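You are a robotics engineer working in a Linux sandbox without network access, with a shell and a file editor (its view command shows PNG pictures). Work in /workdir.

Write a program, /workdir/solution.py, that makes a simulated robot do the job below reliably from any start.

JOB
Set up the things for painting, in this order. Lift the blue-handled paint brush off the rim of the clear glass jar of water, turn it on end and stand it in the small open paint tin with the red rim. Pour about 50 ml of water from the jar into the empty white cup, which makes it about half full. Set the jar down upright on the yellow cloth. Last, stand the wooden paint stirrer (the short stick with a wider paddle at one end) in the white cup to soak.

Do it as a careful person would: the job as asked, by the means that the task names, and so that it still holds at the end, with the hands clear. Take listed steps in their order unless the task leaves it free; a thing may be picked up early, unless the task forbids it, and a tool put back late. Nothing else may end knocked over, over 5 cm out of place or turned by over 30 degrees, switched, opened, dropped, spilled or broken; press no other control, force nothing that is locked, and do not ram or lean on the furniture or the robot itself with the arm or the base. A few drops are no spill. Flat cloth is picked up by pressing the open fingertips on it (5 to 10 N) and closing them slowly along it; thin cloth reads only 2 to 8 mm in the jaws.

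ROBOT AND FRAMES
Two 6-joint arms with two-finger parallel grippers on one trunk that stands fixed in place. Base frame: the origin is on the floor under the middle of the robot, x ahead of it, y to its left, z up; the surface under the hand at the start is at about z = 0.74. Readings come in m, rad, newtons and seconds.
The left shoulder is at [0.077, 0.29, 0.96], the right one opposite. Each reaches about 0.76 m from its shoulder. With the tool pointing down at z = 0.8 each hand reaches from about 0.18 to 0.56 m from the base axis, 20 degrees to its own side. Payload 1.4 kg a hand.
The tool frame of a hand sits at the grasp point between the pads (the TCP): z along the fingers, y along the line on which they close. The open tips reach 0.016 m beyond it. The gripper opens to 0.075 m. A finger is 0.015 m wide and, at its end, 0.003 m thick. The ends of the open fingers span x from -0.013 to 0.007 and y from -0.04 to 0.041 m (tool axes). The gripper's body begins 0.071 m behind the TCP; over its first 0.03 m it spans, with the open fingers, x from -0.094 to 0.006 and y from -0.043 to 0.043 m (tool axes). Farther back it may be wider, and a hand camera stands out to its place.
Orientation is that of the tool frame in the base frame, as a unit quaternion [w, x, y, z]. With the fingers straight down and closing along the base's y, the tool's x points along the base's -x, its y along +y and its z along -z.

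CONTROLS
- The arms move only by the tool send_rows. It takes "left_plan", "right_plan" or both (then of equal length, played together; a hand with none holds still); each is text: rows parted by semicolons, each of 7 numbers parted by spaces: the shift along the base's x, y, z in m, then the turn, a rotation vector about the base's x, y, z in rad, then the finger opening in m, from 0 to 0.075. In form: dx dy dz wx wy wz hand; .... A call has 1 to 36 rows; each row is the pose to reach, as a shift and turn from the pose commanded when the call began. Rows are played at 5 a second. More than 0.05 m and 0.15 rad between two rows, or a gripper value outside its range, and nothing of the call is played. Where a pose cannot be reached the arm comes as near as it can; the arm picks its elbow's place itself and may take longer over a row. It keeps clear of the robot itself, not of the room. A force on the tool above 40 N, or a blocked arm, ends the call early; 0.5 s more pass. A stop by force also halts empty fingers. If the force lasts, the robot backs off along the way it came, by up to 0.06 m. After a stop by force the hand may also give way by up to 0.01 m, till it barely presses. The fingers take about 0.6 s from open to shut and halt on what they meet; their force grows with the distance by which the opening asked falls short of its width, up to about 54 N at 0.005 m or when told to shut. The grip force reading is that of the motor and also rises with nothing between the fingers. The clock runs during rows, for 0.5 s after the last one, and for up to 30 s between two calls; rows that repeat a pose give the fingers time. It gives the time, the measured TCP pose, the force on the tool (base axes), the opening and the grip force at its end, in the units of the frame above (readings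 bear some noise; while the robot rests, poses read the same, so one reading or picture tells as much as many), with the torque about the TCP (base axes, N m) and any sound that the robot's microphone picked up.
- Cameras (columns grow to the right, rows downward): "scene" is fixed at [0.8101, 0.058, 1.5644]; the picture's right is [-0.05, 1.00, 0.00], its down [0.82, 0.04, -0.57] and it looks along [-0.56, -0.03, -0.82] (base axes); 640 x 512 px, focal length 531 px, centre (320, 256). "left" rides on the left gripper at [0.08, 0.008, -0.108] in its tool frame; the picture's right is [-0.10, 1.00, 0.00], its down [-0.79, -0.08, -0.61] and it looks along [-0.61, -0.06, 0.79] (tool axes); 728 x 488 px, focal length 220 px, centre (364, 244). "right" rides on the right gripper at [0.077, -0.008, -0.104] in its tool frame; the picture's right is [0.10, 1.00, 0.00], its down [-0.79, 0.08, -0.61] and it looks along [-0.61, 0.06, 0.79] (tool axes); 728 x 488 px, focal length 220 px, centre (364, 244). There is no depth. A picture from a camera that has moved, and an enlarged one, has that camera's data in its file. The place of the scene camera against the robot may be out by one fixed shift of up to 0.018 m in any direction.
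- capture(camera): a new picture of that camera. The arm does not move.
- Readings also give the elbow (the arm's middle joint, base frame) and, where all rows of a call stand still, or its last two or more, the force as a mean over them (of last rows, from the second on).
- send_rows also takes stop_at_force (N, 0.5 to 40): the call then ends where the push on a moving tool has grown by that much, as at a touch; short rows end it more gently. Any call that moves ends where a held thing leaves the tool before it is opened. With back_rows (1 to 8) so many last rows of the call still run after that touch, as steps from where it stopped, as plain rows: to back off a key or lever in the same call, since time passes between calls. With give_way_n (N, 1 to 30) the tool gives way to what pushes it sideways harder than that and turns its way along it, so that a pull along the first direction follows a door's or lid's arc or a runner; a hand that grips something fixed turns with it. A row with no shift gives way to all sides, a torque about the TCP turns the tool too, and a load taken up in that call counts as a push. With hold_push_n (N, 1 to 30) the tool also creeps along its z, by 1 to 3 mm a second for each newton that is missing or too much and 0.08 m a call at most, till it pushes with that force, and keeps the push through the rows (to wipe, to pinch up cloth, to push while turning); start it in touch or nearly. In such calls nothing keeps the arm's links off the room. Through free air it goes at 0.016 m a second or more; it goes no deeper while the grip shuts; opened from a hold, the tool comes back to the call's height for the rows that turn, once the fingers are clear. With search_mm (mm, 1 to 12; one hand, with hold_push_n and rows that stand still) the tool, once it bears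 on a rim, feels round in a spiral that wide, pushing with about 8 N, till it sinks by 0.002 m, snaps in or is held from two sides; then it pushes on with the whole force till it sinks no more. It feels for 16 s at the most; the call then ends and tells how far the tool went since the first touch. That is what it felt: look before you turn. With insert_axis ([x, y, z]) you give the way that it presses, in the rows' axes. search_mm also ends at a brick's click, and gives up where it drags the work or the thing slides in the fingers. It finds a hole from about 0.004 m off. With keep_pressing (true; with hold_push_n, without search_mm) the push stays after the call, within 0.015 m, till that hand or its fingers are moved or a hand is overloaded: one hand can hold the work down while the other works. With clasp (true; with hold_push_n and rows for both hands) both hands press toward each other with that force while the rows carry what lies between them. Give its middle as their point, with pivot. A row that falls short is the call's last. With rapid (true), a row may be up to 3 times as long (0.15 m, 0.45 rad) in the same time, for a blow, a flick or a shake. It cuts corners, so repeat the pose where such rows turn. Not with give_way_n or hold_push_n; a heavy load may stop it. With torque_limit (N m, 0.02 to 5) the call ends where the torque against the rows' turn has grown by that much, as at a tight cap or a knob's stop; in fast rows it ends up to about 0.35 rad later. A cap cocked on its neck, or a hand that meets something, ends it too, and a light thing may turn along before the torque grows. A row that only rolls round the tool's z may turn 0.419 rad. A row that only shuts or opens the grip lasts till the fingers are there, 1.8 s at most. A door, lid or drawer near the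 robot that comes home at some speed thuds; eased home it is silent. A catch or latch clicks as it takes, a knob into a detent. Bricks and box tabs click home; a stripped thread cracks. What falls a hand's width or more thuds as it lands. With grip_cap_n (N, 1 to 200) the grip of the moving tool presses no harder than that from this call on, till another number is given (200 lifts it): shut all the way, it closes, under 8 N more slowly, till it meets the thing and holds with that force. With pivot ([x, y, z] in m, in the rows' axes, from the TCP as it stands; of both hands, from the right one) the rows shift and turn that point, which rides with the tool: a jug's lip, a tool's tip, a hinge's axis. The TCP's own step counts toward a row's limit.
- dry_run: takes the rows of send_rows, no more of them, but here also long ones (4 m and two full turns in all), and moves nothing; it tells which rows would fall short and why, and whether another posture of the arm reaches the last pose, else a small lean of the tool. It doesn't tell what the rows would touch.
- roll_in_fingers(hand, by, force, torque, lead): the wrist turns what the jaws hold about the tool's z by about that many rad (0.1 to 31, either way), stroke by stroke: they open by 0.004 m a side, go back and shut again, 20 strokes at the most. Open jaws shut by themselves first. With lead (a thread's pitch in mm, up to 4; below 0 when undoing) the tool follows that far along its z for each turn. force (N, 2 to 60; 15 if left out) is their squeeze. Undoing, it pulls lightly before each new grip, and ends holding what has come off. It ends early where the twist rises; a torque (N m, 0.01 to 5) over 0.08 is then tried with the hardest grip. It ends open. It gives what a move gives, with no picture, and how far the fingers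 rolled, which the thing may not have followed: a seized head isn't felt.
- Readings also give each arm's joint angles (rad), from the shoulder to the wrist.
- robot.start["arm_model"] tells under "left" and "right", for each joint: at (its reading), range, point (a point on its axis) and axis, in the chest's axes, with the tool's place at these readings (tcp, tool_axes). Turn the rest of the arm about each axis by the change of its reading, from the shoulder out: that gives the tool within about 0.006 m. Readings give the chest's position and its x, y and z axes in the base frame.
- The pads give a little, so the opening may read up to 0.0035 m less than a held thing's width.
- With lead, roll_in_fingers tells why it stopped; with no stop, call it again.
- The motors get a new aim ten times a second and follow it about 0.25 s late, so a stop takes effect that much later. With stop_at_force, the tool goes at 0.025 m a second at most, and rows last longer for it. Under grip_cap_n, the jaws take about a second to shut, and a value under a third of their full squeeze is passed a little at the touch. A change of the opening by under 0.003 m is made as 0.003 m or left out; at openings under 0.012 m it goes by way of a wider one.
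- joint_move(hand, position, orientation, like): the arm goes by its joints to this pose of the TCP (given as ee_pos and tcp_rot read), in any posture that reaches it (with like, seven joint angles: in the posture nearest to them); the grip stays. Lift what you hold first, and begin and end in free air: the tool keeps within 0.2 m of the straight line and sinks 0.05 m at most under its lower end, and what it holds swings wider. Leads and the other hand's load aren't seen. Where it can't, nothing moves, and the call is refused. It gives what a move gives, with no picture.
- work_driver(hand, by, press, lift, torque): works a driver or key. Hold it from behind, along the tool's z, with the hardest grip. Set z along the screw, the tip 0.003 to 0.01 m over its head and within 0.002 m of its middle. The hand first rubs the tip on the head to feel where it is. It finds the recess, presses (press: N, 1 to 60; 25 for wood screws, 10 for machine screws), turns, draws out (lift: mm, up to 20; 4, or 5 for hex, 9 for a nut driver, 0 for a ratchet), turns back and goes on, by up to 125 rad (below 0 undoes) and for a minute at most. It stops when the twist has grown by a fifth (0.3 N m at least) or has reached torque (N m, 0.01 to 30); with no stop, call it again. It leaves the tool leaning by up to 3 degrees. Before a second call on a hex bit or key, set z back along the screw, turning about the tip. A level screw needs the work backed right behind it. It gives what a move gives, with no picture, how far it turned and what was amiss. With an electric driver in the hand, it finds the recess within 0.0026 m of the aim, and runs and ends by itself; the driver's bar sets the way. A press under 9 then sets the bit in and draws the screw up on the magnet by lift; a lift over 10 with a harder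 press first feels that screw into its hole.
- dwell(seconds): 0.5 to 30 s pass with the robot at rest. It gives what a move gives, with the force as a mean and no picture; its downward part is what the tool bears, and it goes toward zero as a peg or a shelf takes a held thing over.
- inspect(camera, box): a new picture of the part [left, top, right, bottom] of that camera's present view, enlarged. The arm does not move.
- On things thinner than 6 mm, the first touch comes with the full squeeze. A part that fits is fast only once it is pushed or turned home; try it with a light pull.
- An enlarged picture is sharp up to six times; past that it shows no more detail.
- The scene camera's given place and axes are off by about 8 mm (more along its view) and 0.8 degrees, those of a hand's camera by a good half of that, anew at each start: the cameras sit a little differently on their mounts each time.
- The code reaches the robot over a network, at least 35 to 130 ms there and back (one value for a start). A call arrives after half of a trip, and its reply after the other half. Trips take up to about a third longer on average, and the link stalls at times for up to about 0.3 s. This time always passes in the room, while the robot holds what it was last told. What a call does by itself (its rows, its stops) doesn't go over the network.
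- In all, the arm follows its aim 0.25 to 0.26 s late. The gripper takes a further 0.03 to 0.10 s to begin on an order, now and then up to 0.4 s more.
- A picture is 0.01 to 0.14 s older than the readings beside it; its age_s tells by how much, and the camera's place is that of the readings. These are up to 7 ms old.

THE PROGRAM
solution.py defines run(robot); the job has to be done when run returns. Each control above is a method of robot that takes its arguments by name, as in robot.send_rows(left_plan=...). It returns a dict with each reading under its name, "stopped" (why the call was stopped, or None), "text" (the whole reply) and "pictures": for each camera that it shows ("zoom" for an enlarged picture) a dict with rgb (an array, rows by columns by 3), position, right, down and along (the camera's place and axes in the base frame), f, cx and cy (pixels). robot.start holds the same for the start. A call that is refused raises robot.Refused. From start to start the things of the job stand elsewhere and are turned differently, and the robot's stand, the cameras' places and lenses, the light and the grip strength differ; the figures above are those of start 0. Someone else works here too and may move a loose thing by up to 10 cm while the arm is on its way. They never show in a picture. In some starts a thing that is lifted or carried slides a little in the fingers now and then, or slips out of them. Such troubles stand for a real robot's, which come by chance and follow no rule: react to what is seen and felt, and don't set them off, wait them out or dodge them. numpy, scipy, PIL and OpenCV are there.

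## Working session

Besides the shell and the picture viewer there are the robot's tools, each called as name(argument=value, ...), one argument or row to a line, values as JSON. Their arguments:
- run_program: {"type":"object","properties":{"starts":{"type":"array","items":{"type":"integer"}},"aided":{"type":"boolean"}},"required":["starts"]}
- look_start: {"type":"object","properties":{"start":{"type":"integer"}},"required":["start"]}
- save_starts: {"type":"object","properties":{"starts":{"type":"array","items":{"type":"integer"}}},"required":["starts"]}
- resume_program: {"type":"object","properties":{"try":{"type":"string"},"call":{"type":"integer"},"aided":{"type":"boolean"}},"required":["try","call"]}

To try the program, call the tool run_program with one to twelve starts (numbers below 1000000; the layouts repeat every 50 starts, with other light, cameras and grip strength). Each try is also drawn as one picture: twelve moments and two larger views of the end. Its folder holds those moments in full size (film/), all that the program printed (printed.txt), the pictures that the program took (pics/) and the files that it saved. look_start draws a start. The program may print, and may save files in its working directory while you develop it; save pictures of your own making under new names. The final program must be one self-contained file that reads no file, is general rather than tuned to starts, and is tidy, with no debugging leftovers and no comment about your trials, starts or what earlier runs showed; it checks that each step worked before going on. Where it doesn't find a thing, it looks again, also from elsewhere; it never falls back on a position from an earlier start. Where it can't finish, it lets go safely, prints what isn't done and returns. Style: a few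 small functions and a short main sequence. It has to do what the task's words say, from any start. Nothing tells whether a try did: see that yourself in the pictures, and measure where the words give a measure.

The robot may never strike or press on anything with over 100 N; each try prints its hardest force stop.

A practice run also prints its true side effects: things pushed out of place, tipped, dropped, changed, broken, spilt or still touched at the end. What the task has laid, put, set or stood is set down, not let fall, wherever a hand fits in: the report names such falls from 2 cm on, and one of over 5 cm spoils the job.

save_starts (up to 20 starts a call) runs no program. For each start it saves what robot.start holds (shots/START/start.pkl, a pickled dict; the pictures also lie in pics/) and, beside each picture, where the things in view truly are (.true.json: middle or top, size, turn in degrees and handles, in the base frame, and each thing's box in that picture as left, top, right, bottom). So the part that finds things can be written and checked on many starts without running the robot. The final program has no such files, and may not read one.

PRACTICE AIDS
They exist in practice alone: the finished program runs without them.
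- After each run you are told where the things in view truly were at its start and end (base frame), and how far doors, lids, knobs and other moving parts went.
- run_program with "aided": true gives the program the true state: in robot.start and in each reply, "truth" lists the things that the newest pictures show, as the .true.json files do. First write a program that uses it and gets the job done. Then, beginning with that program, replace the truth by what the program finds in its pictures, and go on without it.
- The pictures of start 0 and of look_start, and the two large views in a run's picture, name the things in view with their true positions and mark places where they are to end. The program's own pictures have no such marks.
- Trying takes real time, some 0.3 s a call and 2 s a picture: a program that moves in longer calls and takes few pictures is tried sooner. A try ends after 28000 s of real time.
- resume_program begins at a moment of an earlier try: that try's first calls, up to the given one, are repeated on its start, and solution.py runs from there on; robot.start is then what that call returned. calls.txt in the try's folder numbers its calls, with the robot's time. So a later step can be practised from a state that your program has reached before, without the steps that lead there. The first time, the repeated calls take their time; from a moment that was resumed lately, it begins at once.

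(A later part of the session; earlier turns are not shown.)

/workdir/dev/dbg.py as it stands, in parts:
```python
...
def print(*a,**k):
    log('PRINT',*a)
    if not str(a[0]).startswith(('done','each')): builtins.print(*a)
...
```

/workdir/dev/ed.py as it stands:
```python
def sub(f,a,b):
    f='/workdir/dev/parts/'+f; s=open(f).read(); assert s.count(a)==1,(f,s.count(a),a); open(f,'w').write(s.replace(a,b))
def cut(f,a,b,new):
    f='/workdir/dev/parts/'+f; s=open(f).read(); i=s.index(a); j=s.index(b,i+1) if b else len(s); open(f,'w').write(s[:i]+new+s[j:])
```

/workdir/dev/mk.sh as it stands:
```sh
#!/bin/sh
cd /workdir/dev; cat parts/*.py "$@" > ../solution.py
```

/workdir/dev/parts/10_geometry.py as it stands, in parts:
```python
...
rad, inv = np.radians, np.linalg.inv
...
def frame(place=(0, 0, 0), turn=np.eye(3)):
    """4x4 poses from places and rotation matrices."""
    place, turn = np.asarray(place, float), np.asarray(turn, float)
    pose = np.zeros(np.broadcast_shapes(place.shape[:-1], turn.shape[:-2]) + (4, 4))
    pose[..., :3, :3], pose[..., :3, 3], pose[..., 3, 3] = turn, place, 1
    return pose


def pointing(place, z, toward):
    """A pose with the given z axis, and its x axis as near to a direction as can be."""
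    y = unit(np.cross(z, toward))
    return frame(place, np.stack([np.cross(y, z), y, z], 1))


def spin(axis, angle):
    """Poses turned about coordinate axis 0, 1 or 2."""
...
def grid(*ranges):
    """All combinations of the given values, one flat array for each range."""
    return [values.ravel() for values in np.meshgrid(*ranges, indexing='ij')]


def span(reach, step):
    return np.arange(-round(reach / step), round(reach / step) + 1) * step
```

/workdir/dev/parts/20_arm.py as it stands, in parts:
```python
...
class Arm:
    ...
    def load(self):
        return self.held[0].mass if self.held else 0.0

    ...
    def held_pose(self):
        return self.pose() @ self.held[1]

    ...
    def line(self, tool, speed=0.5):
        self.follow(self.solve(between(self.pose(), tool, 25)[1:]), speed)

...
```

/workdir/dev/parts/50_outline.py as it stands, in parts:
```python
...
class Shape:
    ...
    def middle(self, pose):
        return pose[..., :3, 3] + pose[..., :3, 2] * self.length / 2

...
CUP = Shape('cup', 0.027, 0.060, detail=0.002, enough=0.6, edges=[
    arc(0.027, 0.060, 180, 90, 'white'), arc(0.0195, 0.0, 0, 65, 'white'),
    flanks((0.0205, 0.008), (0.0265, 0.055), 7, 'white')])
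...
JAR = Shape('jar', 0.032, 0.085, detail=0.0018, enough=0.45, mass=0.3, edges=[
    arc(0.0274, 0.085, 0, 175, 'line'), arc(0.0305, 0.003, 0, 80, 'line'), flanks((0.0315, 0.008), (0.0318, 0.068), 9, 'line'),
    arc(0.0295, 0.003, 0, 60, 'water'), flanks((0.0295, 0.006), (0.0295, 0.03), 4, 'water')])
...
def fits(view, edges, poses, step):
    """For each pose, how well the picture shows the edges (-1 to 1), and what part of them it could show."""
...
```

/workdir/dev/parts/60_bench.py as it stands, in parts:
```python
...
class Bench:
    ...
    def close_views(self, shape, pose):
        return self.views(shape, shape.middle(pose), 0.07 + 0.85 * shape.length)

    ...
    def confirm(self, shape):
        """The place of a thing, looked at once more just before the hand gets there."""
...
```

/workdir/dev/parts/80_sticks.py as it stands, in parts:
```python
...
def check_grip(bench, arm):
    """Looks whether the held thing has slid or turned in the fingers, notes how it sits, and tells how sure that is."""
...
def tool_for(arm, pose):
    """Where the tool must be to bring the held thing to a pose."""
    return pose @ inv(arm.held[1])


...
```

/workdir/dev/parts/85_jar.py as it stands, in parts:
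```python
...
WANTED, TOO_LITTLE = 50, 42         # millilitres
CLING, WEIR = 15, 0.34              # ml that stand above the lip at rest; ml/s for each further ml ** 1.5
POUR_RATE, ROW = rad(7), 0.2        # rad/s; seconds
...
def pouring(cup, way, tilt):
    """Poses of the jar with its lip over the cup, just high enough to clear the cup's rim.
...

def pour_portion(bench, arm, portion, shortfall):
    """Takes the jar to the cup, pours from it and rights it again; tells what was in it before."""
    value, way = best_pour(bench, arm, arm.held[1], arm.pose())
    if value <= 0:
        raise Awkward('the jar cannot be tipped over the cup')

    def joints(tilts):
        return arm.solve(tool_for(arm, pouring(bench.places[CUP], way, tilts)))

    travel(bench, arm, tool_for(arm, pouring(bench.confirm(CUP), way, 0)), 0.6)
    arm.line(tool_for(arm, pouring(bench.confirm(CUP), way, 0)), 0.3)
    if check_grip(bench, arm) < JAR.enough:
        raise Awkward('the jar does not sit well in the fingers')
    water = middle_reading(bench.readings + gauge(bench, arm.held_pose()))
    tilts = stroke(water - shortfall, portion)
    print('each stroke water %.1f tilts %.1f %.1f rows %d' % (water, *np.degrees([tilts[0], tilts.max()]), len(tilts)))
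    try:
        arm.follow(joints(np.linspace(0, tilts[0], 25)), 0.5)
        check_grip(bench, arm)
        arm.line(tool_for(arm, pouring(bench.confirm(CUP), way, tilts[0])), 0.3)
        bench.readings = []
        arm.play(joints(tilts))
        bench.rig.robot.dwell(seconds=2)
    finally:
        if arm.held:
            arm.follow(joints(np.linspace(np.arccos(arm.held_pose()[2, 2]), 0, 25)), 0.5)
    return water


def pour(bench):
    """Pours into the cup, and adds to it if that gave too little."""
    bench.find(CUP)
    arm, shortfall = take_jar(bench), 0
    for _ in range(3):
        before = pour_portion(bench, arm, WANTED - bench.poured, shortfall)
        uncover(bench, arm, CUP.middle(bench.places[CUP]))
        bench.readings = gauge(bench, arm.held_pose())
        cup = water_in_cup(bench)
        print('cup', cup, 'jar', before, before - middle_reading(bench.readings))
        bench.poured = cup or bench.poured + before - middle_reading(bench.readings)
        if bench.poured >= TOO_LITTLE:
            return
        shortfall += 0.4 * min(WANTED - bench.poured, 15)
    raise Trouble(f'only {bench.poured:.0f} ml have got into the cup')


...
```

```bash
cd /workdir/dev && cat > w20.py <<'E'
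import pickle,numpy as np
out=pickle.load(open('w19.pkl','rb')); ang=np.arange(-18,19)*0.5
np.set_printoptions(precision=1,suppress=True,linewidth=200)
print('prior',np.array([o['est']-o['true'] for o in out]))
for pen in (0,0.005,0.01,0.015,0.02,0.03):
    e=np.array([o['est']-o['true']+ang[np.argmax(sum(c for (cam,k),c in o['C'].items() if k==0)-pen*abs(ang))] for o in out]); print(pen,e,'rms %.2f'%np.sqrt((e**2).mean()))
for T in (0.005,0.01,0.02):
  for b in (1,2,4):
    e=[]
    for o in out:
        s=sum(c for (cam,k),c in o['C'].items() if k==0); w=np.exp((s-s.max())/T-abs(ang)/b); e.append(o['est']-o['true']+w@ang/w.sum())
    e=np.array(e); print(T,b,e,'rms %.2f'%np.sqrt((e**2).mean()))
E
python3 w20.py; grep -h -E "LIP|stroke|PRINT cup|gauge|cup level" ../runs/034_start7[567]/log.txt | cut -c1-150; grep -h CHECKPOINT ../runs/034_start7[567]/log.txt
```

```text
prior [ -0.3  -0.4  -0.1   0.2  -0.2   0.   -0.2  -0.1 -14.    0.2   0.3  -0.4   0.3  -0.3  -0.5   0.4   1.7   2.6   6.5   1.9  -0.1  -0.6   0.9]
0 [ -0.3  -0.4  -1.1   0.7  -1.2   0.5  -0.7  -0.6 -11.5  -0.3   0.3  -1.4   0.8   0.7  -1.    0.4   0.2   1.1   0.5  -0.6  -0.1  -2.6   0.4] rms 2.55
0.005 [ -0.3  -0.4  -0.6   0.7  -1.2   0.5  -0.7  -0.6 -11.5  -0.3   0.3  -1.4   0.8   0.2  -1.    0.4   0.2   1.1   0.5  -0.1  -0.1  -2.6   0.4] rms 2.54
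0.01 [ -0.3  -0.4  -0.6   0.7  -1.2   0.5  -0.7  -0.6 -11.5  -0.3   0.3  -0.9   0.8  -0.3  -0.5   0.4   0.7   1.1   0.5  -0.1  -0.1  -1.1   0.4] rms 2.48
0.015 [ -0.3  -0.4  -0.6   0.7  -0.2   0.5  -0.2  -0.6 -13.   -0.3   0.3  -0.4   0.3  -0.3  -0.5   0.4   0.7   1.1   0.5  -0.1  -0.1  -0.6   0.4] rms 2.75
0.02 [ -0.3  -0.4  -0.6   0.2  -0.2   0.5  -0.2  -0.6 -14.    0.2   0.3  -0.4   0.3  -0.3  -0.5   0.4   0.7   1.1   0.5  -0.1  -0.1  -0.6   0.4] rms 2.95
0.03 [ -0.3  -0.4  -0.6   0.2  -0.2   0.5  -0.2  -0.1 -14.    0.2   0.3  -0.4   0.3  -0.3  -0.5   0.4   0.7   1.1   0.5  -0.1  -0.1  -0.6   0.4] rms 2.95
0.005 1 [ -0.4  -0.3  -0.8   0.6  -1.    0.6  -0.6  -0.6 -11.9  -0.3   0.2  -0.8   0.6   0.2  -0.7   0.5   0.3   1.    0.4  -0.3   0.1  -2.1   0.3] rms 2.58
0.005 2 [ -0.4  -0.3  -0.9   0.6  -1.1   0.6  -0.6  -0.6 -11.6  -0.6   0.1  -0.8   0.7   0.3  -0.8   0.6   0.2   1.    0.4  -0.4   0.1  -2.3   0.3] rms 2.53
0.005 4 [ -0.4  -0.3  -0.9   0.6  -1.1   0.7  -0.6  -0.6 -10.9  -0.8   0.1  -0.9   0.7   0.4  -0.8   0.6   0.2   1.    0.4  -0.4   0.1  -2.4   0.3] rms 2.41
0.01 1 [ -0.3  -0.4  -0.7   0.5  -0.7   0.6  -0.5  -0.6 -12.5  -0.3   0.1  -0.6   0.5   0.1  -0.7   0.5   0.3   1.    0.4  -0.3   0.1  -1.5   0.3] rms 2.68
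0.01 2 [ -0.4  -0.4  -0.8   0.5  -0.9   0.7  -0.6  -0.6 -11.9  -0.7   0.1  -0.7   0.6   0.2  -0.7   0.5   0.3   0.9   0.3  -0.3   0.1  -1.9   0.3] rms 2.57
0.01 4 [ -0.4  -0.3  -0.9   0.6  -1.    0.7  -0.6  -0.6 -11.1  -1.1   0.   -0.7   0.6   0.3  -0.7   0.5   0.2   0.9   0.3  -0.4   0.2  -2.    0.3] rms 2.42
0.02 1 [ -0.3  -0.4  -0.5   0.4  -0.6   0.5  -0.5  -0.5 -13.1  -0.3   0.2  -0.6   0.5   0.   -0.6   0.4   0.5   1.2   0.6   0.    0.1  -1.2   0.4] rms 2.79
0.02 2 [ -0.3  -0.4  -0.7   0.5  -0.8   0.7  -0.5  -0.5 -12.4  -0.7   0.1  -0.6   0.6   0.2  -0.5   0.4   0.3   0.9   0.3  -0.2   0.2  -1.5   0.3] rms 2.65
0.02 4 [ -0.4  -0.4  -0.8   0.5  -1.1   0.7  -0.6  -0.6 -11.4  -1.3   0.   -0.6   0.6   0.2  -0.4   0.4   0.2   0.8   0.2  -0.3   0.2  -1.7   0.3] rms 2.47
184 PRINT each gauge [133.3 37.2 134.6 32.9 134. 51.7]
218 PRINT each gauge [117.6 14.9 51.3 18.9 147.6 13.1]
218 PRINT each stroke water 133.8 tilts 48.6 71.0 rows 25
226 LIP 23 rows tilt 46.7 45 est [6.7 -0.6 50.9] true [6.3 -1.7 49.8]
230 LIP 3 rows tilt 48.3 47 est [2.4 0.9 40.2] true [2.3 1.1 40.4]
235 LIP 26 rows tilt 43.2 42 est [1.8 1.2 45.6] true [1.4 1.6 45.8]
245 PRINT each gauge [85.4 21.4 68.3 19.4 84.8 58.5]
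245 PRINT each cup level 35.5 score 0.90 v142
245 PRINT cup 47.137812867976216 jar 133.7727224718416 49.003179687281076
195 PRINT each gauge [135.3 32.3 133.3 31.8 133.3 54.8]
231 PRINT each gauge [55.4 12.1 131.9 30.2 132.6 34.3]
231 PRINT each stroke water 133.3 tilts 48.6 71.0 rows 25
239 LIP 24 rows tilt 46.6 44 est [5.3 1.9 51.6] true [3.1 2.8 49.9]
244 LIP 3 rows tilt 48.4 45 est [3.2 -2.5 42.6] true [0.8 -2.9 40.3]
249 LIP 26 rows tilt 43.1 40 est [2.6 1.9 43.4] true [1.2 1.2 41.9]
259 PRINT each gauge [101.2 19.6 92.3 38.5 88.9 58.3]
259 PRINT each cup level 30.5 score 0.86 v143
259 PRINT cup 39.23807115538375 jar 133.28108658084278 42.37531195417161
265 PRINT each gauge [90.9 19.3 90.9 35.3 87.5 64.3]
265 PRINT each stroke water 90.1 tilts 59.9 72.5 rows 18
274 LIP 29 rows tilt 57.5 51 est [9.5 1. 34.6] true [3.4 0.6 29.2]
279 LIP 8 rows tilt 59.6 59 est [1.5 0. 30.5] true [0.6 -1.9 29.3]
284 LIP 19 rows tilt 54.4 54 est [4.1 -0.6 30.4] true [2.8 -1.7 30. ]
294 PRINT each gauge [75.2 21.9 71.8 43.5 73.1 65.8]
294 PRINT each cup level 42.5 score 0.92 v167
294 PRINT cup 58.95023577026812 jar 90.13499372694335 17.271292240529576
322 PRINT each gauge [73.1 42.3 72.5 47.7 73.8 37.6]
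176 PRINT each gauge [142.8 19.2 134. 44.6 133.3 55.5]
202 PRINT each gauge [136. 14.8 142.8 5.2 76.6 12.7]
202 PRINT each stroke water 133.8 tilts 48.6 71.0 rows 25
210 LIP 24 rows tilt 46.9 45 est [6.9 1.6 51.2] true [5.1 2.6 45.6]
214 LIP 3 rows tilt 48.5 46 est [3.5 -2.1 42.2] true [5. -2.4 40.2]
220 LIP 26 rows tilt 43.1 41 est [-0.2 0.7 43.5] true [1.6 0.4 40.9]
229 PRINT each gauge [96.4 20.7 88.2 48.7 87.5 33.5]
229 PRINT each cup level 33.3 score 0.62 v140
229 PRINT cup 43.52841494826398 jar 133.76641028590691 45.7028060688678
85 CHECKPOINT survey 94 361MB
144 CHECKPOINT holding brush 113 361MB
184 CHECKPOINT step 146 361MB
206 CHECKPOINT holding jar 171 361MB
245 CHECKPOINT step 204 361MB
274 CHECKPOINT step 230 361MB
295 CHECKPOINT holding stirrer 252 361MB
340 CHECKPOINT step 292 361MB
87 CHECKPOINT survey 94 362MB
153 CHECKPOINT holding brush 115 362MB
195 CHECKPOINT step 153 362MB
218 CHECKPOINT holding jar 178 362MB
294 CHECKPOINT step 243 362MB
338 CHECKPOINT holding jar 280 362MB
365 CHECKPOINT step 305 362MB
396 CHECKPOINT holding stirrer 350 362MB
428 CHECKPOINT step 379 362MB
86 CHECKPOINT survey 94 362MB
144 CHECKPOINT holding brush 115 362MB
176 CHECKPOINT step 147 362MB
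195 CHECKPOINT holding jar 170 362MB
229 CHECKPOINT step 201 362MB
256 CHECKPOINT step 227 362MB
276 CHECKPOINT holding stirrer 248 362MB
313 CHECKPOINT step 280 362MB
```

```bash
cd /workdir/dev && cp -r parts parts_bak4 && python3 - <<'E'
from ed import *
sub('85_jar.py','CLING, WEIR = 15, 0.34              #','CLING, WEIR = 15.5, 0.34            #')
sub('85_jar.py','''def pour_portion(bench, arm, portion, shortfall):''','''def check_tilt(bench, arm):
    """Measures how far the tipped jar truly leans, as each degree changes what runs out."""
    pose, angles = arm.held_pose(), rad(span(9, 0.5))
    about = pointing(JAR.middle(pose), pose[:3, 2], -Z)
    turned, scores = about @ spin(1, angles) @ inv(about) @ pose, -0.85 * abs(angles)
    for view in bench.close_views(JAR, pose):
        shifts = frame(np.transpose(grid(span(0.004, 0.0005), span(0.004, 0.0005))) @ view.pose[:3, :2].T)
        poses = (shifts @ turned[:, None]).reshape(-1, 4, 4)
        scores += fits(view, JAR.edges[:3], poses, 0.0012)[0].reshape(len(angles), -1).max(1)
    print('each tilt', np.degrees(angles[scores.argmax()]))
    arm.held = JAR, inv(arm.pose()) @ turned[scores.argmax()]


def pour_portion(bench, arm, portion, shortfall):''')
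sub('85_jar.py','''        check_grip(bench, arm)
        arm.line(tool_for(arm, pouring(bench.confirm(CUP), way, tilts[0])), 0.3)''','''        check_grip(bench, arm)
        check_tilt(bench, arm)
        arm.line(tool_for(arm, pouring(bench.confirm(CUP), way, tilts[0])), 0.3)''')
sub('85_jar.py','shortfall += 0.4 * min','shortfall += 0.2 * min')
E
./mk.sh dbg.py; grep -h -E "PRINT|travel|best_" ../runs/034_start7[69]/log.txt | grep -v each | cut -c1-160
```

```text
87 best_stick_grasp #100 ((0.023), 'left', ([-24.7, 43.4, 78.6, 52.3, 20.3, 63.2])) (0s)
137 travel #101 ('left', ([-21.2, 37.5, 70.2, 67.2, 21.5, 67.1])) (7s)
159 travel #116 ('left', ([-57.9, 21.8, 118.1, 37.6, -68.2, 95.2])) (11s)
195 PRINT done: stand the brush in the tin
195 best_jar_grasp #165 ('right', ([44.1, 42.7, 108.8, -17.6, 23.7, 17.6]), 'down 37') (4s)
207 travel #166 ('right', ([49.2, 26.6, 123.2, -14.7, 27.4, 21. ])) (11s)
229 travel #183 ('right', ([ 10.1, 49.9, 65.9, 74.5, -54.7, -100.5])) (26s)
259 PRINT cup 39.23807115538375 jar 133.28108658084278 42.37531195417161
263 travel #215 ('right', ([11.2, 47.2, 72.1, 68.4, -52.9, -96.8])) (6s)
294 PRINT cup 58.95023577026812 jar 90.13499372694335 17.271292240529576
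294 PRINT done: pour 50 ml of water into the cup
294 PRINT the right arm finds no clear way; trying again
302 travel #247 ('right', ([ 7.6, 24.2, 121.1, 5.9, -34.6, -41.7])) (13s)
322 best_jar_grasp #269 ('right', ([ 3.1, 36.2, 115.7, 8.8, -49. , -62.4]), 'down 37') (1s)
329 travel #270 ('right', ([-6.6, 28.4, 113.4, 30.8, -51.1, -77.4])) (15s)
346 travel #284 ('right', ([32.4, 70.5, 43.9, 18.2, 15.4, 8.3])) (18s)
365 PRINT done: set the jar on the cloth
365 best_stick_grasp #311 ((0.021), 'right', ([ 1. , 29.1, 125.5, 11.4, -9. , -28.9])) (0s)
371 travel #312 ('right', ([-1.1, 13.6, 125.3, 27.6, -9.6, -30.8])) (6s)
374 PRINT the stirrer is not where it was; trying again
374 best_stick_grasp #336 ((0.021), 'right', ([-4.8, 30.7, 122.9, 11.1, -5.8, -19.2])) (0s)
382 travel #337 ('right', ([-6.6, 14.8, 124.4, 25.2, -6. , -20.9])) (5s)
403 travel #351 ('right', ([10.2, 47.8, 72.3, 69.1, -53.7, 81.8])) (17s)
428 PRINT done: stand the stirrer in the cup
87 best_stick_grasp #100 ((0.023), 'left', ([-32.9, 45.1, 75. , 39.3, 3.8, 13. ])) (0s)
138 travel #101 ('left', ([-32. , 34.1, 75.8, 49.2, 4.3, 13.3])) (7s)
156 travel #113 ('left', ([-9.3, 32.2, 102.1, 60.7, 66.9, -72.6])) (17s)
186 PRINT done: stand the brush in the tin
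186 best_jar_grasp #157 ('right', ([37.4, 43.8, 112.4, -35.5, 19.8, 12.6]), 'down 31') (2s)
197 travel #158 ('right', ([41.8, 27.3, 129.5, -35.8, 23.7, 15. ])) (29s)
215 travel #172 ('right', ([37.4, 61. , 48.7, 81.3, 61.1, 105.8])) (50s)
245 PRINT cup 50.00756806006061 jar 134.64807208423605 50.918967598521576
245 PRINT done: pour 50 ml of water into the cup
257 travel #205 ('right', ([35. , 77.9, 32.3, 10. , -8.8, -2.5])) (26s)
278 PRINT done: set the jar on the cloth
278 best_stick_grasp #234 ((0.018), 'right', ([5.1, 59.8, 65.8, 41.3, 9.5, 83. ])) (0s)
286 travel #235 ('right', ([6.5, 49.7, 65.7, 50.7, 9.6, 84.2])) (12s)
295 PRINT something is in the way to the stirrer; trying again
295 best_stick_grasp #249 ((0.019), 'right', ([9.8, 59.2, 66.8, 41.2, 20.5, 87.8])) (0s)
298 travel #250 ('right', ([13. , 48.7, 67.4, 51. , 20.9, 91.2])) (5s)
320 travel #267 ('right', ([ 3.3, 46.2, 71.1, 59.3, -54.9, 87.7])) (12s)
349 PRINT done: stand the stirrer in the cup
```

```bash
cd /workdir/dev && awk '$1>=278 && $1<=312' ../runs/034_start79/log.txt | cut -c1-220 | grep -v "^.* fit cup"
```

```text
278 fit jar v155 0.71/3.0 (s69/10 l75/10 r79/10) d [-1.1 2.3 0. ] 0 tilt 0 err [-5.1 -0.6 -0.5] 0 0.74
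278 PRINT each cloth 24 0
278 CHECKPOINT step 228 378MB
278 persist #228 None (106s)
278 PRINT done: set the jar on the cloth
278 fit stirrer v164 0.74/2.6 (s72/10 l67/6 r88/10) d [0.1 0.5 0. ] 0 tilt 90 err [-3.9 -0.7 0. ] 0 0.74
278 fit stirrer v164 0.59/2.6 (s55/10 l64/6 r69/10) d [2.9 1.1 0. ] 1 tilt 90 err [-0.3 0.1 0. ] 0 0.74
278 fit stirrer v164 0.74/2.7 (s72/10 l65/7 r88/10) d [-0.3 0. -0.5] 1 tilt 90 err [-3.8 0.6 1.2] 0 0.74
278 fit stirrer v164 0.59/2.6 (s55/10 l64/6 r69/10) d [1.7 -1.6 -2.5] 1 tilt 90 err [-0.7 0.4 0.3] 0 0.74
278 best_stick_grasp #234 ((0.018), 'right', ([5.1, 59.8, 65.8, 41.3, 9.5, 83. ])) (0s)
286 travel #235 ('right', ([6.5, 49.7, 65.7, 50.7, 9.6, 84.2])) (12s)
286 fit stirrer v167 0.81/2.7 (s73/10 l66/7 r91/10) d [0.6 -0.6 0. ] 0 tilt 90 err [-2.9 -1.1 0. ] 0 0.74
286 fit stirrer v167 0.59/2.6 (s57/10 l64/6 r60/10) d [-0.3 -0.8 0. ] 2 tilt 90 err [-1.7 -0.8 0. ] 0 0.74
291 reach #241 (np.False_, 'right', ([6. , 0.4, 10. ]), 'w33.7', ([5.6, 0.9, -1.1])) (9s)
293 grip #242 w33.7 (3s)
295 PRINT something is in the way to the stirrer; trying again
295 fit stirrer v173 0.77/2.7 (s72/10 l64/7 r86/10) d [-0.3 0.1 0. ] 0 tilt 90 err [-3.4 -1.1 0. ] 0 0.74
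295 fit stirrer v173 0.57/2.6 (s57/10 l62/6 r56/10) d [-2.7 -0. 0. ] 3 tilt 90 err [-2.2 -0.4 0. ] 0 0.74
295 best_stick_grasp #249 ((0.019), 'right', ([9.8, 59.2, 66.8, 41.2, 20.5, 87.8])) (0s)
298 travel #250 ('right', ([13. , 48.7, 67.4, 51. , 20.9, 91.2])) (5s)
298 fit stirrer v176 0.78/2.7 (s73/10 l61/7 r88/10) d [0.9 -0.4 0. ] 0 tilt 90 err [-2.5 -1.4 0. ] 0 0.74
298 fit stirrer v176 0.57/2.6 (s57/10 l58/6 r57/10) d [-0.8 -0.5 0. ] 3 tilt 90 err [-1.4 -0.9 0. ] 0 0.74
301 reach #254 (np.True_, 'right', ([-1.3, -0.9, 0.2]), 'w33.7', ([-6.5, -0.5, 0.9])) (4s)
301 fit stirrer v179 0.78/2.5 (s76/9 l66/7 r82/10) d [0.1 0.2 0. ] 0 tilt 90 err [-2.5 -1.3 0. ] 0 0.74
301 fit stirrer v179 0.59/2.5 (s62/9 l62/6 r56/10) d [-2.4 -0.4 0. ] 3 tilt 90 err [-1.6 -1. 0. ] 0 0.74
306 reach #260 (np.True_, 'right', ([-1. , -0.7, -1.2]), 'w33.7', ([-3. , 0.3, 0.7])) (10s)
308 grip #261 w19.6 (3s)
310 touch_down #263 (True, ([585. , -226.1, 760.1]), ([7.1, 0.8, 3.8])) (5s)
```

run_program(
  starts=[81,82,83,84,85,86,87],
  aided=true,
)

```text
start 81: the program ran to its end; ended at 400 s after 313 calls; force stops 0; side effects: none; picture: runs/035_start81/film.png
truly, at the start (base frame, m): paint brush middle [0.356, 0.121, 0.83], turned -90.0 degrees; paint pot middle [0.386, 0.302, 0.763], turned -73.0 degrees; water jar middle [0.355, 0.12, 0.782], turned -90.0 degrees; mixing cup middle [0.359, 0.02, 0.77], turned -67.0 degrees; yellow duster middle [0.573, 0.156, 0.74], its own corners [[0.473, 0.26, 0.741], [0.467, 0.062, 0.741], [0.666, 0.056, 0.742], [0.672, 0.253, 0.741]], 100% lying open; paint stirrer middle [0.299, -0.168, 0.744], turned 21.0 degrees; stray screw middle [0.432, -0.057, 0.742], turned -106.0 degrees; stray screw middle [0.441,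 -0.181, 0.742], turned 20.0 degrees; model skip middle [0.48, 0.005, 0.763], turned 0.0 degrees; spare floor panel middle [0.495, 0.45, 0.744], turned -90.0 degrees; spare wheel middle [0.47, -0.245, 0.751], turned -90.0 degrees; model timber middle [0.535, -0.138, 0.747], turned -85.0 degrees; model timber middle [0.56, -0.075, 0.747], turned -104.0 degrees; model timber middle [0.55, -0.16, 0.747], turned -86.0 degrees; cup of nuts middle [0.605, 0.015, 0.77], turned -90.0 degrees; green battery middle [0.48, -0.35, 0.75], turned -86.0 degrees
truly, at the end (base frame, m): paint brush middle [0.394, 0.319, 0.823], turned -107.0 degrees; paint pot middle [0.388, 0.304, 0.763], turned -73.0 degrees; water jar middle [0.592, 0.154, 0.783], turned -25.0 degrees; mixing cup middle [0.36, 0.022, 0.77], turned -66.0 degrees; yellow duster middle [0.573, 0.156, 0.74], its own corners [[0.473, 0.26, 0.741], [0.467, 0.062, 0.741], [0.666, 0.056, 0.742], [0.672, 0.253, 0.741]], 100% lying open; paint stirrer middle [0.353, 0.038, 0.797], turned -68.0 degrees; far cab door middle [0.349, -0.545, 0.899], turned to 0.0 degrees (shut 0.0, open 80.0); model truck middle [0.262, -0.757, 0.885], turned -90.0 degrees; truck front wheels middle [0.262, -0.565, 0.783], turned to -0.0 degrees (shut 0.0, open 360.0); spare wheel middle [0.47, -0.245, 0.751], turned -90.0 degrees; green battery middle [0.48, -0.35, 0.75], turned -86.0 degrees; stray screw middle [0.441, -0.181, 0.742], turned 20.0 degrees; spare floor panel middle [0.495, 0.45, 0.744], turned -90.0 degrees; yellow wire end middle [0.452, -0.501, 0.741], turned -85.0 degrees
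truly, parts that move: far cab door turns from 0 (shut) to 80 (open) degrees: 0 at the start, 0 to 0 on the way, 0 at the end; near cab door turns from 0 (shut) to 80 (open) degrees: 0 at the start, 0 to 0 on the way, 0 at the end; truck front wheels turns from 0 (shut) to 360 (open) degrees: -0 at the start, -0 to -0 on the way, -0 at the end; charger start button slides from 0 (shut) to 2 (open) mm: -0 at the start, -0 to -0 on the way, -0 at the end
cup 49.5942347176059 jar 132.74428808262644 51.590212137547354
the stirrer had to be laid where it is easier to take; trying again

start 82: the program ran to its end; ended at 347 s after 289 calls; force stops 0; side effects: none; picture: runs/035_start82/film.png
truly, at the start (base frame, m): paint brush middle [0.406, 0.071, 0.83], turned -90.0 degrees; paint pot middle [0.415, 0.31, 0.763], turned 78.0 degrees; water jar middle [0.405, 0.07, 0.782], turned -90.0 degrees; mixing cup middle [0.411, -0.109, 0.77], turned 150.0 degrees; yellow duster middle [0.623, 0.106, 0.74], its own corners [[0.523, 0.21, 0.741], [0.517, 0.012, 0.741], [0.716, 0.006, 0.742], [0.722, 0.203, 0.741]], 100% lying open; paint stirrer middle [0.334, -0.19, 0.744], turned 89.0 degrees; model skip middle [0.53, -0.045, 0.763], turned 0.0 degrees; spare wheel middle [0.52, -0.295, 0.751], turned -90.0 degrees; model timber middle [0.585, -0.188, 0.747], turned -85.0 degrees; model timber middle [0.6, -0.21, 0.747], turned -86.0 degrees; model timber middle [0.61, -0.125, 0.747], turned -104.0 degrees; green battery middle [0.53, -0.4, 0.75], turned -86.0 degrees; cup of nuts middle [0.655, -0.035, 0.77], turned -90.0 degrees; spare floor panel middle [0.545, 0.4, 0.744], turned -90.0 degrees; model pallet middle [0.625, -0.305, 0.745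], turned -99.0 degrees
truly, at the end (base frame, m): paint brush middle [0.404, 0.299, 0.823], turned 73.0 degrees; paint pot middle [0.412, 0.307, 0.763], turned 80.0 degrees; water jar middle [0.588, 0.081, 0.783], turned -120.0 degrees; mixing cup middle [0.413, -0.108, 0.77], turned 149.0 degrees; yellow duster middle [0.623, 0.106, 0.74], its own corners [[0.523, 0.21, 0.741], [0.517, 0.012, 0.741], [0.716, 0.006, 0.742], [0.722, 0.203, 0.741]], 100% lying open; paint stirrer middle [0.427, -0.118, 0.797], turned 144.0 degrees; near cab door middle [0.225, -0.595, 0.899], turned to 0.0 degrees (shut 0.0, open 80.0); far cab door middle [0.399, -0.595, 0.899], turned to 0.0 degrees (shut 0.0, open 80.0); model truck middle [0.312, -0.807, 0.885], turned -90.0 degrees; stray screw middle [0.491, -0.231, 0.742], turned 20.0 degrees; spare wheel middle [0.52, -0.295, 0.751], turned -90.0 degrees; green battery middle [0.53, -0.4, 0.75], turned -86.0 degrees; spare floor panel middle [0.545, 0.4, 0.744], turned -90.0 degrees
truly, parts that move: far cab door turns from 0 (shut) to 80 (open) degrees: 0 at the start, 0 to 0 on the way, 0 at the end; near cab door turns from 0 (shut) to 80 (open) degrees: 0 at the start, 0 to 0 on the way, 0 at the end; truck front wheels turns from 0 (shut) to 360 (open) degrees: -0 at the start, -0 to -0 on the way, -0 at the end
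cup 52.09116838625133 jar 133.1534905608347 52.05449717288495

start 83: the program ran to its end; ended at 345 s after 282 calls; force stops 0; side effects: none; picture: runs/035_start83/film.png
truly, at the start (base frame, m): paint brush middle [0.406, 0.121, 0.83], turned -90.0 degrees; paint pot middle [0.337, 0.306, 0.763], turned -70.0 degrees; water jar middle [0.405, 0.12, 0.782], turned -90.0 degrees; mixing cup middle [0.403, -0.015, 0.77], turned 180.0 degrees; yellow duster middle [0.623, 0.156, 0.74], its own corners [[0.523, 0.26, 0.741], [0.517, 0.062, 0.741], [0.716, 0.056, 0.742], [0.722, 0.253, 0.741]], 100% lying open; paint stirrer middle [0.349, -0.181, 0.744], turned 144.0 degrees; stray screw middle [0.48, 0.355, 0.742], turned -35.0 degrees; model skip middle [0.53, 0.005, 0.763], turned 0.0 degrees; spare wheel middle [0.52, -0.245, 0.751], turned -90.0 degrees; spare floor panel middle [0.545, 0.45, 0.744], turned -90.0 degrees; model timber middle [0.585, -0.138, 0.747], turned -85.0 degrees; stray screw middle [0.464, 0.543, 0.742], turned -111.0 degrees; model timber middle [0.6, -0.16, 0.747], turned -86.0 degrees; model timber middle [0.61, -0.075, 0.747], turned -104.0 degrees
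truly, at the end (base frame, m): paint brush middle [0.345, 0.322, 0.823], turned -108.0 degrees; paint pot middle [0.338, 0.308, 0.763], turned -70.0 degrees; water jar middle [0.609, 0.157, 0.783], turned -120.0 degrees; mixing cup middle [0.403, -0.015, 0.77], turned 180.0 degrees; yellow duster middle [0.623, 0.156, 0.74], its own corners [[0.523, 0.26, 0.741], [0.517, 0.062, 0.741], [0.716, 0.056, 0.742], [0.722, 0.253, 0.741]], 100% lying open; paint stirrer middle [0.418, -0.024, 0.797], turned 152.0 degrees; near cab door middle [0.225, -0.545, 0.899], turned to 0.0 degrees (shut 0.0, open 80.0); far cab door middle [0.399, -0.545, 0.899], turned to 0.0 degrees (shut 0.0, open 80.0); model truck middle [0.312, -0.757, 0.885], turned -90.0 degrees; truck front wheels middle [0.312, -0.565, 0.783], turned to -0.0 degrees (shut 0.0, open 360.0); stray screw middle [0.48, 0.355, 0.742], turned -35.0 degrees; spare wheel middle [0.52, -0.245, 0.751], turned -90.0 degrees; green battery middle [0.53, -0.35, 0.75], turned -86.0 degrees; stray screw middle [0.491, -0.181, 0.742], turned 20.0 degrees
truly, parts that move: near cab door turns from 0 (shut) to 80 (open) degrees: 0 at the start, 0 to 0 on the way, 0 at the end; far cab door turns from 0 (shut) to 80 (open) degrees: 0 at the start, 0 to 0 on the way, 0 at the end; truck front wheels turns from 0 (shut) to 360 (open) degrees: -0 at the start, -0 to -0 on the way, -0 at the end
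cup 46.73232461006701 jar 132.94229790490465 49.42140724624535

start 84: the program ran to its end; ended at 351 s after 297 calls; force stops 0; side effects: none; picture: runs/035_start84/film.png
truly, at the start (base frame, m): paint brush middle [0.456, 0.121, 0.83], turned -90.0 degrees; paint pot middle [0.425, 0.334, 0.763], turned 155.0 degrees; water jar middle [0.455, 0.12, 0.782], turned -90.0 degrees; mixing cup middle [0.462, -0.061, 0.77], turned 103.0 degrees; yellow duster middle [0.673, 0.156, 0.74], its own corners [[0.573, 0.26, 0.741], [0.567, 0.062, 0.741], [0.766, 0.056, 0.742], [0.772, 0.253, 0.741]], 100% lying open; paint stirrer middle [0.373, -0.138, 0.744], turned 59.0 degrees; model skip middle [0.58, 0.005, 0.763], turned 0.0 degrees; spare wheel middle [0.57, -0.245, 0.751], turned -90.0 degrees
truly, at the end (base frame, m): paint brush middle [0.42, 0.306, 0.805], turned 78.0 degrees; paint pot middle [0.427, 0.339, 0.763], turned 155.0 degrees; water jar middle [0.654, 0.185, 0.783], turned -121.0 degrees; mixing cup middle [0.462, -0.061, 0.77], turned 103.0 degrees; yellow duster middle [0.673, 0.156, 0.74], its own corners [[0.573, 0.26, 0.741], [0.567, 0.062, 0.741], [0.766, 0.056, 0.742], [0.772, 0.253, 0.741]], 100% lying open; paint stirrer middle [0.474, -0.074, 0.798], turned 139.0 degrees; near cab door middle [0.275, -0.545, 0.899], turned to 0.0 degrees (shut 0.0, open 80.0); far cab door middle [0.449, -0.545, 0.899], turned to 0.0 degrees (shut 0.0, open 80.0); model truck middle [0.362, -0.757, 0.885], turned -90.0 degrees; truck front wheels middle [0.362, -0.565, 0.783], turned to -0.0 degrees (shut 0.0, open 360.0)
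truly, parts that move: truck front wheels turns from 0 (shut) to 360 (open) degrees: -0 at the start, -0 to -0 on the way, -0 at the end; near cab door turns from 0 (shut) to 80 (open) degrees: 0 at the start, 0 to 0 on the way, 0 at the end; far cab door turns from 0 (shut) to 80 (open) degrees: 0 at the start, 0 to 0 on the way, 0 at the end
cup 54.628945213762684 jar 133.54659628135911 56.59434411214892

start 85: the program ran to its end; ended at 342 s after 292 calls; force stops 0; side effects: none; picture: runs/035_start85/film.png
truly, at the start (base frame, m): paint brush middle [0.456, 0.071, 0.83], turned -90.0 degrees; paint pot middle [0.447, 0.306, 0.763], turned -180.0 degrees; water jar middle [0.455, 0.07, 0.782], turned -90.0 degrees; mixing cup middle [0.399, -0.051, 0.77], turned 158.0 degrees; yellow duster middle [0.673, 0.106, 0.74], its own corners [[0.573, 0.21, 0.741], [0.567, 0.012, 0.741], [0.766, 0.006, 0.742], [0.772, 0.203, 0.741]], 100% lying open; paint stirrer middle [0.337, -0.226, 0.744], turned 27.0 degrees; model skip middle [0.58, -0.045, 0.763], turned 0.0 degrees; spare wheel middle [0.57, -0.295, 0.751], turned -90.0 degrees; model timber middle [0.635, -0.188, 0.747], turned -85.0 degrees; model timber middle [0.65, -0.21, 0.747], turned -86.0 degrees; model timber middle [0.66, -0.125, 0.747], turned -104.0 degrees
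truly, at the end (base frame, m): paint brush middle [0.438, 0.289, 0.823], turned 48.0 degrees; paint pot middle [0.443, 0.301, 0.763], turned -177.0 degrees; water jar middle [0.642, 0.076, 0.783], turned -87.0 degrees; mixing cup middle [0.399, -0.051, 0.77], turned 158.0 degrees; yellow duster middle [0.673, 0.106, 0.74], its own corners [[0.573, 0.21, 0.741], [0.567, 0.012, 0.741], [0.766, 0.006, 0.742], [0.772, 0.203, 0.741]], 100% lying open; paint stirrer middle [0.387, -0.038, 0.798], turned -53.0 degrees; near cab door middle [0.275, -0.595, 0.899], turned to 0.0 degrees (shut 0.0, open 80.0); far cab door middle [0.449, -0.595, 0.899], turned to 0.0 degrees (shut 0.0, open 80.0); model truck middle [0.362, -0.807, 0.885], turned -90.0 degrees; truck front wheels middle [0.362, -0.615, 0.783], turned to -0.0 degrees (shut 0.0, open 360.0); spare wheel middle [0.57, -0.295, 0.751], turned -90.0 degrees
truly, parts that move: far cab door turns from 0 (shut) to 80 (open) degrees: 0 at the start, 0 to 0 on the way, 0 at the end; truck front wheels turns from 0 (shut) to 360 (open) degrees: -0 at the start, -0 to -0 on the way, -0 at the end; near cab door turns from 0 (shut) to 80 (open) degrees: 0 at the start, 0 to 0 on the way, 0 at the end
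cup 51.67218539255494 jar 134.64807208423605 58.145657571738624

start 86: the program ran to its end; ended at 329 s after 246 calls; force stops 0; side effects: none; picture: runs/035_start86/film.png
truly, at the start (base frame, m): paint brush middle [0.356, 0.071, 0.83], turned -90.0 degrees; paint pot middle [0.295, 0.302, 0.763], turned -23.0 degrees; water jar middle [0.355, 0.07, 0.782], turned -90.0 degrees; mixing cup middle [0.347, -0.091, 0.77], turned 66.0 degrees; yellow duster middle [0.573, 0.106, 0.74], its own corners [[0.473, 0.21, 0.741], [0.467, 0.012, 0.741], [0.666, 0.006, 0.742], [0.672, 0.203, 0.741]], 100% lying open; paint stirrer middle [0.232, -0.144, 0.744], turned -21.0 degrees; stray screw middle [0.43, 0.305, 0.742], turned -35.0 degrees; model skip middle [0.48, -0.045, 0.763], turned 0.0 degrees; spare wheel middle [0.47, -0.295, 0.751], turned -90.0 degrees; model timber middle [0.535, -0.188, 0.747], turned -85.0 degrees; model timber middle [0.56, -0.125, 0.747], turned -104.0 degrees; spare floor panel middle [0.495, 0.4, 0.744], turned -90.0 degrees; model timber middle [0.55, -0.21, 0.747], turned -86.0 degrees; cup of nuts middle [0.605, -0.035, 0.77], turned -90.0 degrees
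truly, at the end (base frame, m): paint brush middle [0.303, 0.318, 0.823], turned 75.0 degrees; paint pot middle [0.296, 0.303, 0.763], turned -23.0 degrees; water jar middle [0.558, 0.12, 0.783], turned -137.0 degrees; mixing cup middle [0.347, -0.091, 0.77], turned 66.0 degrees; yellow duster middle [0.573, 0.106, 0.74], its own corners [[0.473, 0.21, 0.741], [0.467, 0.012, 0.741], [0.666, 0.006, 0.742], [0.672, 0.203, 0.741]], 100% lying open; paint stirrer middle [0.232, -0.144, 0.744], turned -21.0 degrees; near cab door middle [0.175, -0.595, 0.899], turned to 0.0 degrees (shut 0.0, open 80.0); far cab door middle [0.349, -0.595, 0.899], turned to 0.0 degrees (shut 0.0, open 80.0); stray screw middle [0.43, 0.305, 0.742], turned -35.0 degrees; spare wheel middle [0.47, -0.295, 0.751], turned -90.0 degrees; model truck middle [0.262, -0.807, 0.885], turned -90.0 degrees; green battery middle [0.48, -0.4, 0.75], turned -86.0 degrees; spare floor panel middle [0.495, 0.4, 0.744], turned -90.0 degrees
truly, parts that move: near cab door turns from 0 (shut) to 80 (open) degrees: 0 at the start, 0 to 0 on the way, 0 at the end; far cab door turns from 0 (shut) to 80 (open) degrees: 0 at the start, 0 to 0 on the way, 0 at the end; charger start button slides from 0 (shut) to 2 (open) mm: -0 at the start, -0 to -0 on the way, -0 at the end
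cup 52.51128591213854 jar 133.1663421908081 55.24369893160092
stopping: no hand can get at the stirrer not done: stand the stirrer in the cup

start 87: the program ran to its end; ended at 675 s after 546 calls; force stops 0; side effects: none; picture: runs/035_start87/film.png
truly, at the start (base frame, m): paint brush middle [0.52, -0.016, 0.83], turned -45.0 degrees; paint pot middle [0.361, 0.014, 0.763], turned 86.0 degrees; water jar middle [0.52, -0.017, 0.782], turned -45.0 degrees; mixing cup middle [0.593, -0.078, 0.77], turned -70.0 degrees; yellow duster middle [0.648, 0.162, 0.74], its own corners [[0.504, 0.165, 0.741], [0.64, 0.021, 0.741], [0.785, 0.157, 0.742], [0.649, 0.301, 0.741]], 100% lying open; paint stirrer middle [0.604, -0.239, 0.744], turned -100.0 degrees; spare floor panel middle [0.385, 0.315, 0.744], turned -45.0 degrees; loading ramp middle [0.207, 0.458, 0.746], turned -45.0 degrees
truly, at the end (base frame, m): paint brush middle [0.365, 0.031, 0.823], turned 100.0 degrees; paint pot middle [0.364, 0.018, 0.763], turned 85.0 degrees; water jar middle [0.607, 0.154, 0.783], turned -30.0 degrees; mixing cup middle [0.593, -0.078, 0.77], turned -70.0 degrees; yellow duster middle [0.648, 0.162, 0.74], its own corners [[0.504, 0.165, 0.741], [0.64, 0.021, 0.741], [0.785, 0.157, 0.742], [0.649, 0.3, 0.741]], 100% lying open; paint stirrer middle [0.604, -0.239, 0.744], turned -100.0 degrees; stray screw middle [0.262, 0.323, 0.742], turned -66.0 degrees; spare floor panel middle [0.385, 0.315, 0.744], turned -45.0 degrees; loading ramp middle [0.207, 0.458, 0.746], turned -45.0 degrees; plywood bracket blank middle [0.332, 0.481, 0.742], turned -58.0 degrees; sanding block middle [0.435, 0.456, 0.753], turned 43.0 degrees; red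 bracket blank middle [0.307, 0.559, 0.742], turned -21.0 degrees; white bracket blank middle [0.23, 0.583, 0.742], turned -45.0 degrees; drill switch middle [0.418, 0.552, 0.754], turned to -0.0 degrees (shut 0.0, open 24.0); drill chuck middle [0.437, 0.649, 0.861], turned to 0.0 degrees (shut 0.0, open 360.0); drill feed handle middle [0.471, 0.68, 0.969], slid to -0.0 (shut 0.0, open 0.03)
truly, parts that move: drill switch turns from 0 (shut) to 24 (open) degrees: -0 at the start, -0 to -0 on the way, -0 at the end; drill chuck turns from 0 (shut) to 360 (open) degrees: 0 at the start, 0 to 0 on the way, 0 at the end; drill feed handle slides from 0 (shut) to 30 (open) mm: -0 at the start, -0 to -0 on the way, -0 at the end
cup 50.83761686581105 jar 133.55026623514087 52.051496163275274
the stirrer is not where it was; trying again
stopping: the stirrer is not to be seen not done: stand the stirrer in the cup
```

```bash
cd /workdir/dev && grep -E "stirrer|CHECK|PRINT|travel" ../runs/035_start86/log.txt | cut -c1-200 | tail -22; echo; grep -E "stirrer|CHECK|PRINT|travel" ../runs/035_start87/log.txt | cut -c1-170 | awk '$1>270' | head -40; grep -h "each tilt" ../runs/035*/log.txt | tr '\n' ' '; grep -h "LIP 3 rows\|LIP [0-9] rows" ../runs/035*/log.txt
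```

```text
250 travel #170 ('right', ([44.6, 17.4, 138.8, -25.4, -13.7, -6.9])) (8s)
259 CHECKPOINT holding jar 180 386MB
265 travel #183 ('right', ([13.1, 25.9, 107.1, 53.1, -57.3, -92.1])) (12s)
267 PRINT each gauge [60.8 24.3 132.6 37.6 131.2 33.4]
267 PRINT each stroke water 133.2 tilts 48.6 71.0 rows 25
276 PRINT each tilt -1.0
297 PRINT each gauge [78.6 32.7 77.2 32. 77.9 78.4]
297 PRINT each cup level 38.8 score 0.80 v155
297 PRINT cup 52.51128591213854 jar 133.1663421908081 55.24369893160092
297 CHECKPOINT step 214 386MB
297 PRINT done: pour 50 ml of water into the cup
308 travel #219 ('right', ([43.6, 63.6, 54.8, 15.6, 21.5, 19. ])) (15s)
308 PRINT each cloth 24 0
327 PRINT each cloth 22 0
327 CHECKPOINT step 240 386MB
327 PRINT done: set the jar on the cloth
327 fit stirrer v176 0.42/3.0 (s40/10 l39/10 r50/10) d [1.4 1.7 0. ] 0 tilt 90 err [342.1 5.3 0. ] 0 0.74
327 fit stirrer v176 0.34/3.0 (s31/10 l33/10 r47/10) d [2.9 3.1 0. ] 2 tilt 90 err [344.2 9.3 0. ] 0 0.74
327 fit stirrer v176 0.56/2.9 (s60/8 l45/10 r52/10) d [-6. -1.5 -0.2] 3 tilt 79 err [316.1 -15.4 39.6] 0 0.74
327 fit stirrer v176 0.60/2.8 (s68/8 l39/10 r57/10) d [1.7 -1. -0.4] 1 tilt 100 err [315. -15.3 39.9] 0 0.74
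327 PRINT stopping: no hand can get at the stirrer not done: stand the stirrer in the cup
327 CHECKPOINT step 246 386MB

273 CHECKPOINT holding jar 191 362MB
280 travel #195 ('right', ([ 9.1, 54.8, 64.5, 25.5, -51.7, -45. ])) (10s)
282 PRINT each gauge [79.3 12.8 134. 29.9 134.6 18.3]
282 PRINT each stroke water 133.6 tilts 48.6 71.0 rows 25
292 PRINT each tilt 0.0
313 PRINT each gauge [81.3 19.5 80.7 31.8 82.7 38.7]
313 PRINT each cup level 37.8 score 0.82 v164
313 PRINT cup 50.83761686581105 jar 133.55026623514087 52.051496163275274
313 CHECKPOINT step 226 362MB
313 PRINT done: pour 50 ml of water into the cup
319 travel #230 ('right', ([39.3, 79.9, 26.8, 15.1, -4. , -4.5])) (7s)
319 PRINT each cloth 24 0
342 PRINT each cloth 24 0
342 CHECKPOINT step 252 362MB
342 PRINT done: set the jar on the cloth
342 fit stirrer v185 0.51/3.0 (s56/10 l31/10 r54/10) d [-0.7 -0.3 0. ] 0 tilt 90 err [-4.3 1.5 0. ] 0 0.74
342 fit stirrer v185 0.38/3.0 (s40/10 l29/10 r38/10) d [-4.9 -0.5 0. ] 4 tilt 90 err [-4.2 0.7 0. ] 0 0.74
342 fit stirrer v185 0.48/3.0 (s63/10 l16/10 r19/10) d [-9.6 -1.9 -9.6] 6 tilt 94 err [-3. 1.4 1.3] 0 0.74
342 fit stirrer v185 0.39/3.0 (s40/10 l31/10 r45/10) d [2.2 -3. 3.5] 4 tilt 93 err [-4.6 -2. -0.1] 0 0.74
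342 fit stirrer v191 0.51/3.0 (s55/10 l33/10 r53/10) d [2.3 3. 0. ] 2 tilt 90 err [-4.2 1.4 0. ] 0 0.74
342 fit stirrer v191 0.39/3.0 (s42/10 l29/10 r41/10) d [-6.6 3.7 0. ] 6 tilt 90 err [-4.1 0.7 0. ] 0 0.74
342 fit stirrer v191 0.48/3.0 (s63/10 l16/10 r20/10) d [-9.8 -1.9 -10.2] 7 tilt 94 err [-3.1 1.4 1.2] 0 0.74
342 fit stirrer v191 0.39/3.0 (s39/10 l36/10 r44/10) d [3.7 0.3 4.4] 7 tilt 93 err [-3.8 2.1 0. ] 0 0.74
342 fit stirrer v194 0.40/3.0 (s42/10 l29/10 r39/10) d [-12.8 -38.6 0. ] 4 tilt 90 err [-3.8 0.9 0. ] 0 0.74
342 fit stirrer v194 0.52/3.0 (s56/10 l32/10 r54/10) d [-9.3 -36.4 0. ] 1 tilt 90 err [-3.6 3.5 0. ] 0 0.74
342 fit stirrer v194 0.40/3.0 (s43/10 l30/10 r34/10) d [0. -0.6 1.1] 2 tilt 90 err [-3.7 0.9 0.3] 0 0.74
342 fit stirrer v194 0.55/3.0 (s60/10 l40/10 r48/10) d [0.3 0.3 -0.1] 1 tilt 91 err [-3.6 1.3 0.7] 0 0.74
342 fit stirrer v197 0.50/3.0 (s54/10 l28/10 r55/10) d [-1.2 40.7 0. ] 4 tilt 90 err [-4.1 2.1 0. ] 0 0.74
342 fit stirrer v197 0.39/3.0 (s41/10 l27/10 r41/10) d [2.5 38.9 0. ] 0 tilt 90 err [-4. 0.9 0. ] 0 0.74
342 fit stirrer v197 0.54/3.0 (s59/10 l41/10 r49/10) d [0.8 -0.4 1.1] 1 tilt 91 err [-3.5 1.3 1. ] 0 0.74
342 fit stirrer v197 0.39/3.0 (s42/10 l33/10 r35/10) d [0.4 -0.2 2.9] 2 tilt 90 err [-3.5 1. 0.8] 0 0.74
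342 fit stirrer v203 0.51/3.0 (s56/10 l28/10 r53/10) d [-0.5 0.5 0. ] 0 tilt 90 err [-4. 1.4 0. ] 0 0.74
342 fit stirrer v203 0.41/3.0 (s43/10 l29/10 r40/10) d [-3.7 0.3 0. ] 4 tilt 90 err [-4. 0.8 0. ] 0 0.74
342 fit stirrer v203 0.55/3.0 (s62/10 l36/10 r47/10) d [0.7 0.5 0.4] 1 tilt 91 err [-3.3 1.1 1.1] 0 0.74
342 fit stirrer v203 0.40/3.0 (s47/10 l24/10 r32/10) d [-0.1 -0.3 0.7] 1 tilt 89 err [-3.5 1. 0.7] 0 0.74
342 fit stirrer v206 0.44/2.5 (s56/10 l10/10 r11/5) d [1.6 -1.9 0. ] 1 tilt 90 err [74.9 215.8 0. ] 0 0.74
342 fit stirrer v206 0.39/2.4 (s50/10 l9/10 r10/4) d [-3.7 1.8 0. ] 5 tilt 90 err [74.1 215. 0. ] 0 0.74
342 fit stirrer v206 0.51/2.3 (s64/10 l12/10 r4/3) d [0.5 0.1 0.5] 1 tilt 91 err [43.8 218.7 -32.4] 0 0.74
342 fit stirrer v206 0.43/2.8 (s56/10 l11/10 r20/8) d [-0. -0.5 -1. ] 1 tilt 80 err [97.2 206.5 28.7] 0 0.74
342 fit stirrer v209 0.39/3.0 (s42/10 l27/10 r40/10) d [-6.9 -35.8 0. ] 1 tilt 90 err [-3.7 1.1 0. ] 0 0.74
238 PRINT each tilt 0.0 236 PRINT each tilt 0.0 239 PRINT each tilt 1.5000000000000002 241 PRINT each tilt -0.5 238 PRINT each tilt -0.5 276 PRINT each tilt -1.0 292 PRINT each tilt 0.0 244 LIP 3 rows tilt 49.1 48 est [3.1 -0.8 39.4] true [3.5 -0.8 37.7]
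242 LIP 3 rows tilt 48.2 48 est [3.4 -2. 42.3] true [0.8 -2.6 41.5]
245 LIP 3 rows tilt 48.7 48 est [4. -1.5 41.8] true [2.3 -2.7 42. ]
247 LIP 4 rows tilt 48.6 49 est [2.3 0.6 38.9] true [1.6 -0.1 37.1]
242 LIP 3 rows tilt 48.7 49 est [2.8 1.2 41.4] true [2.9 0.1 41.1]
281 LIP 4 rows tilt 48.4 49 est [2.9 -0.6 41.3] true [2.3 -1. 40.3]
298 LIP 4 rows tilt 48.9 49 est [0.7 1.3 34.5] true [1.9 0.5 33.8]
```

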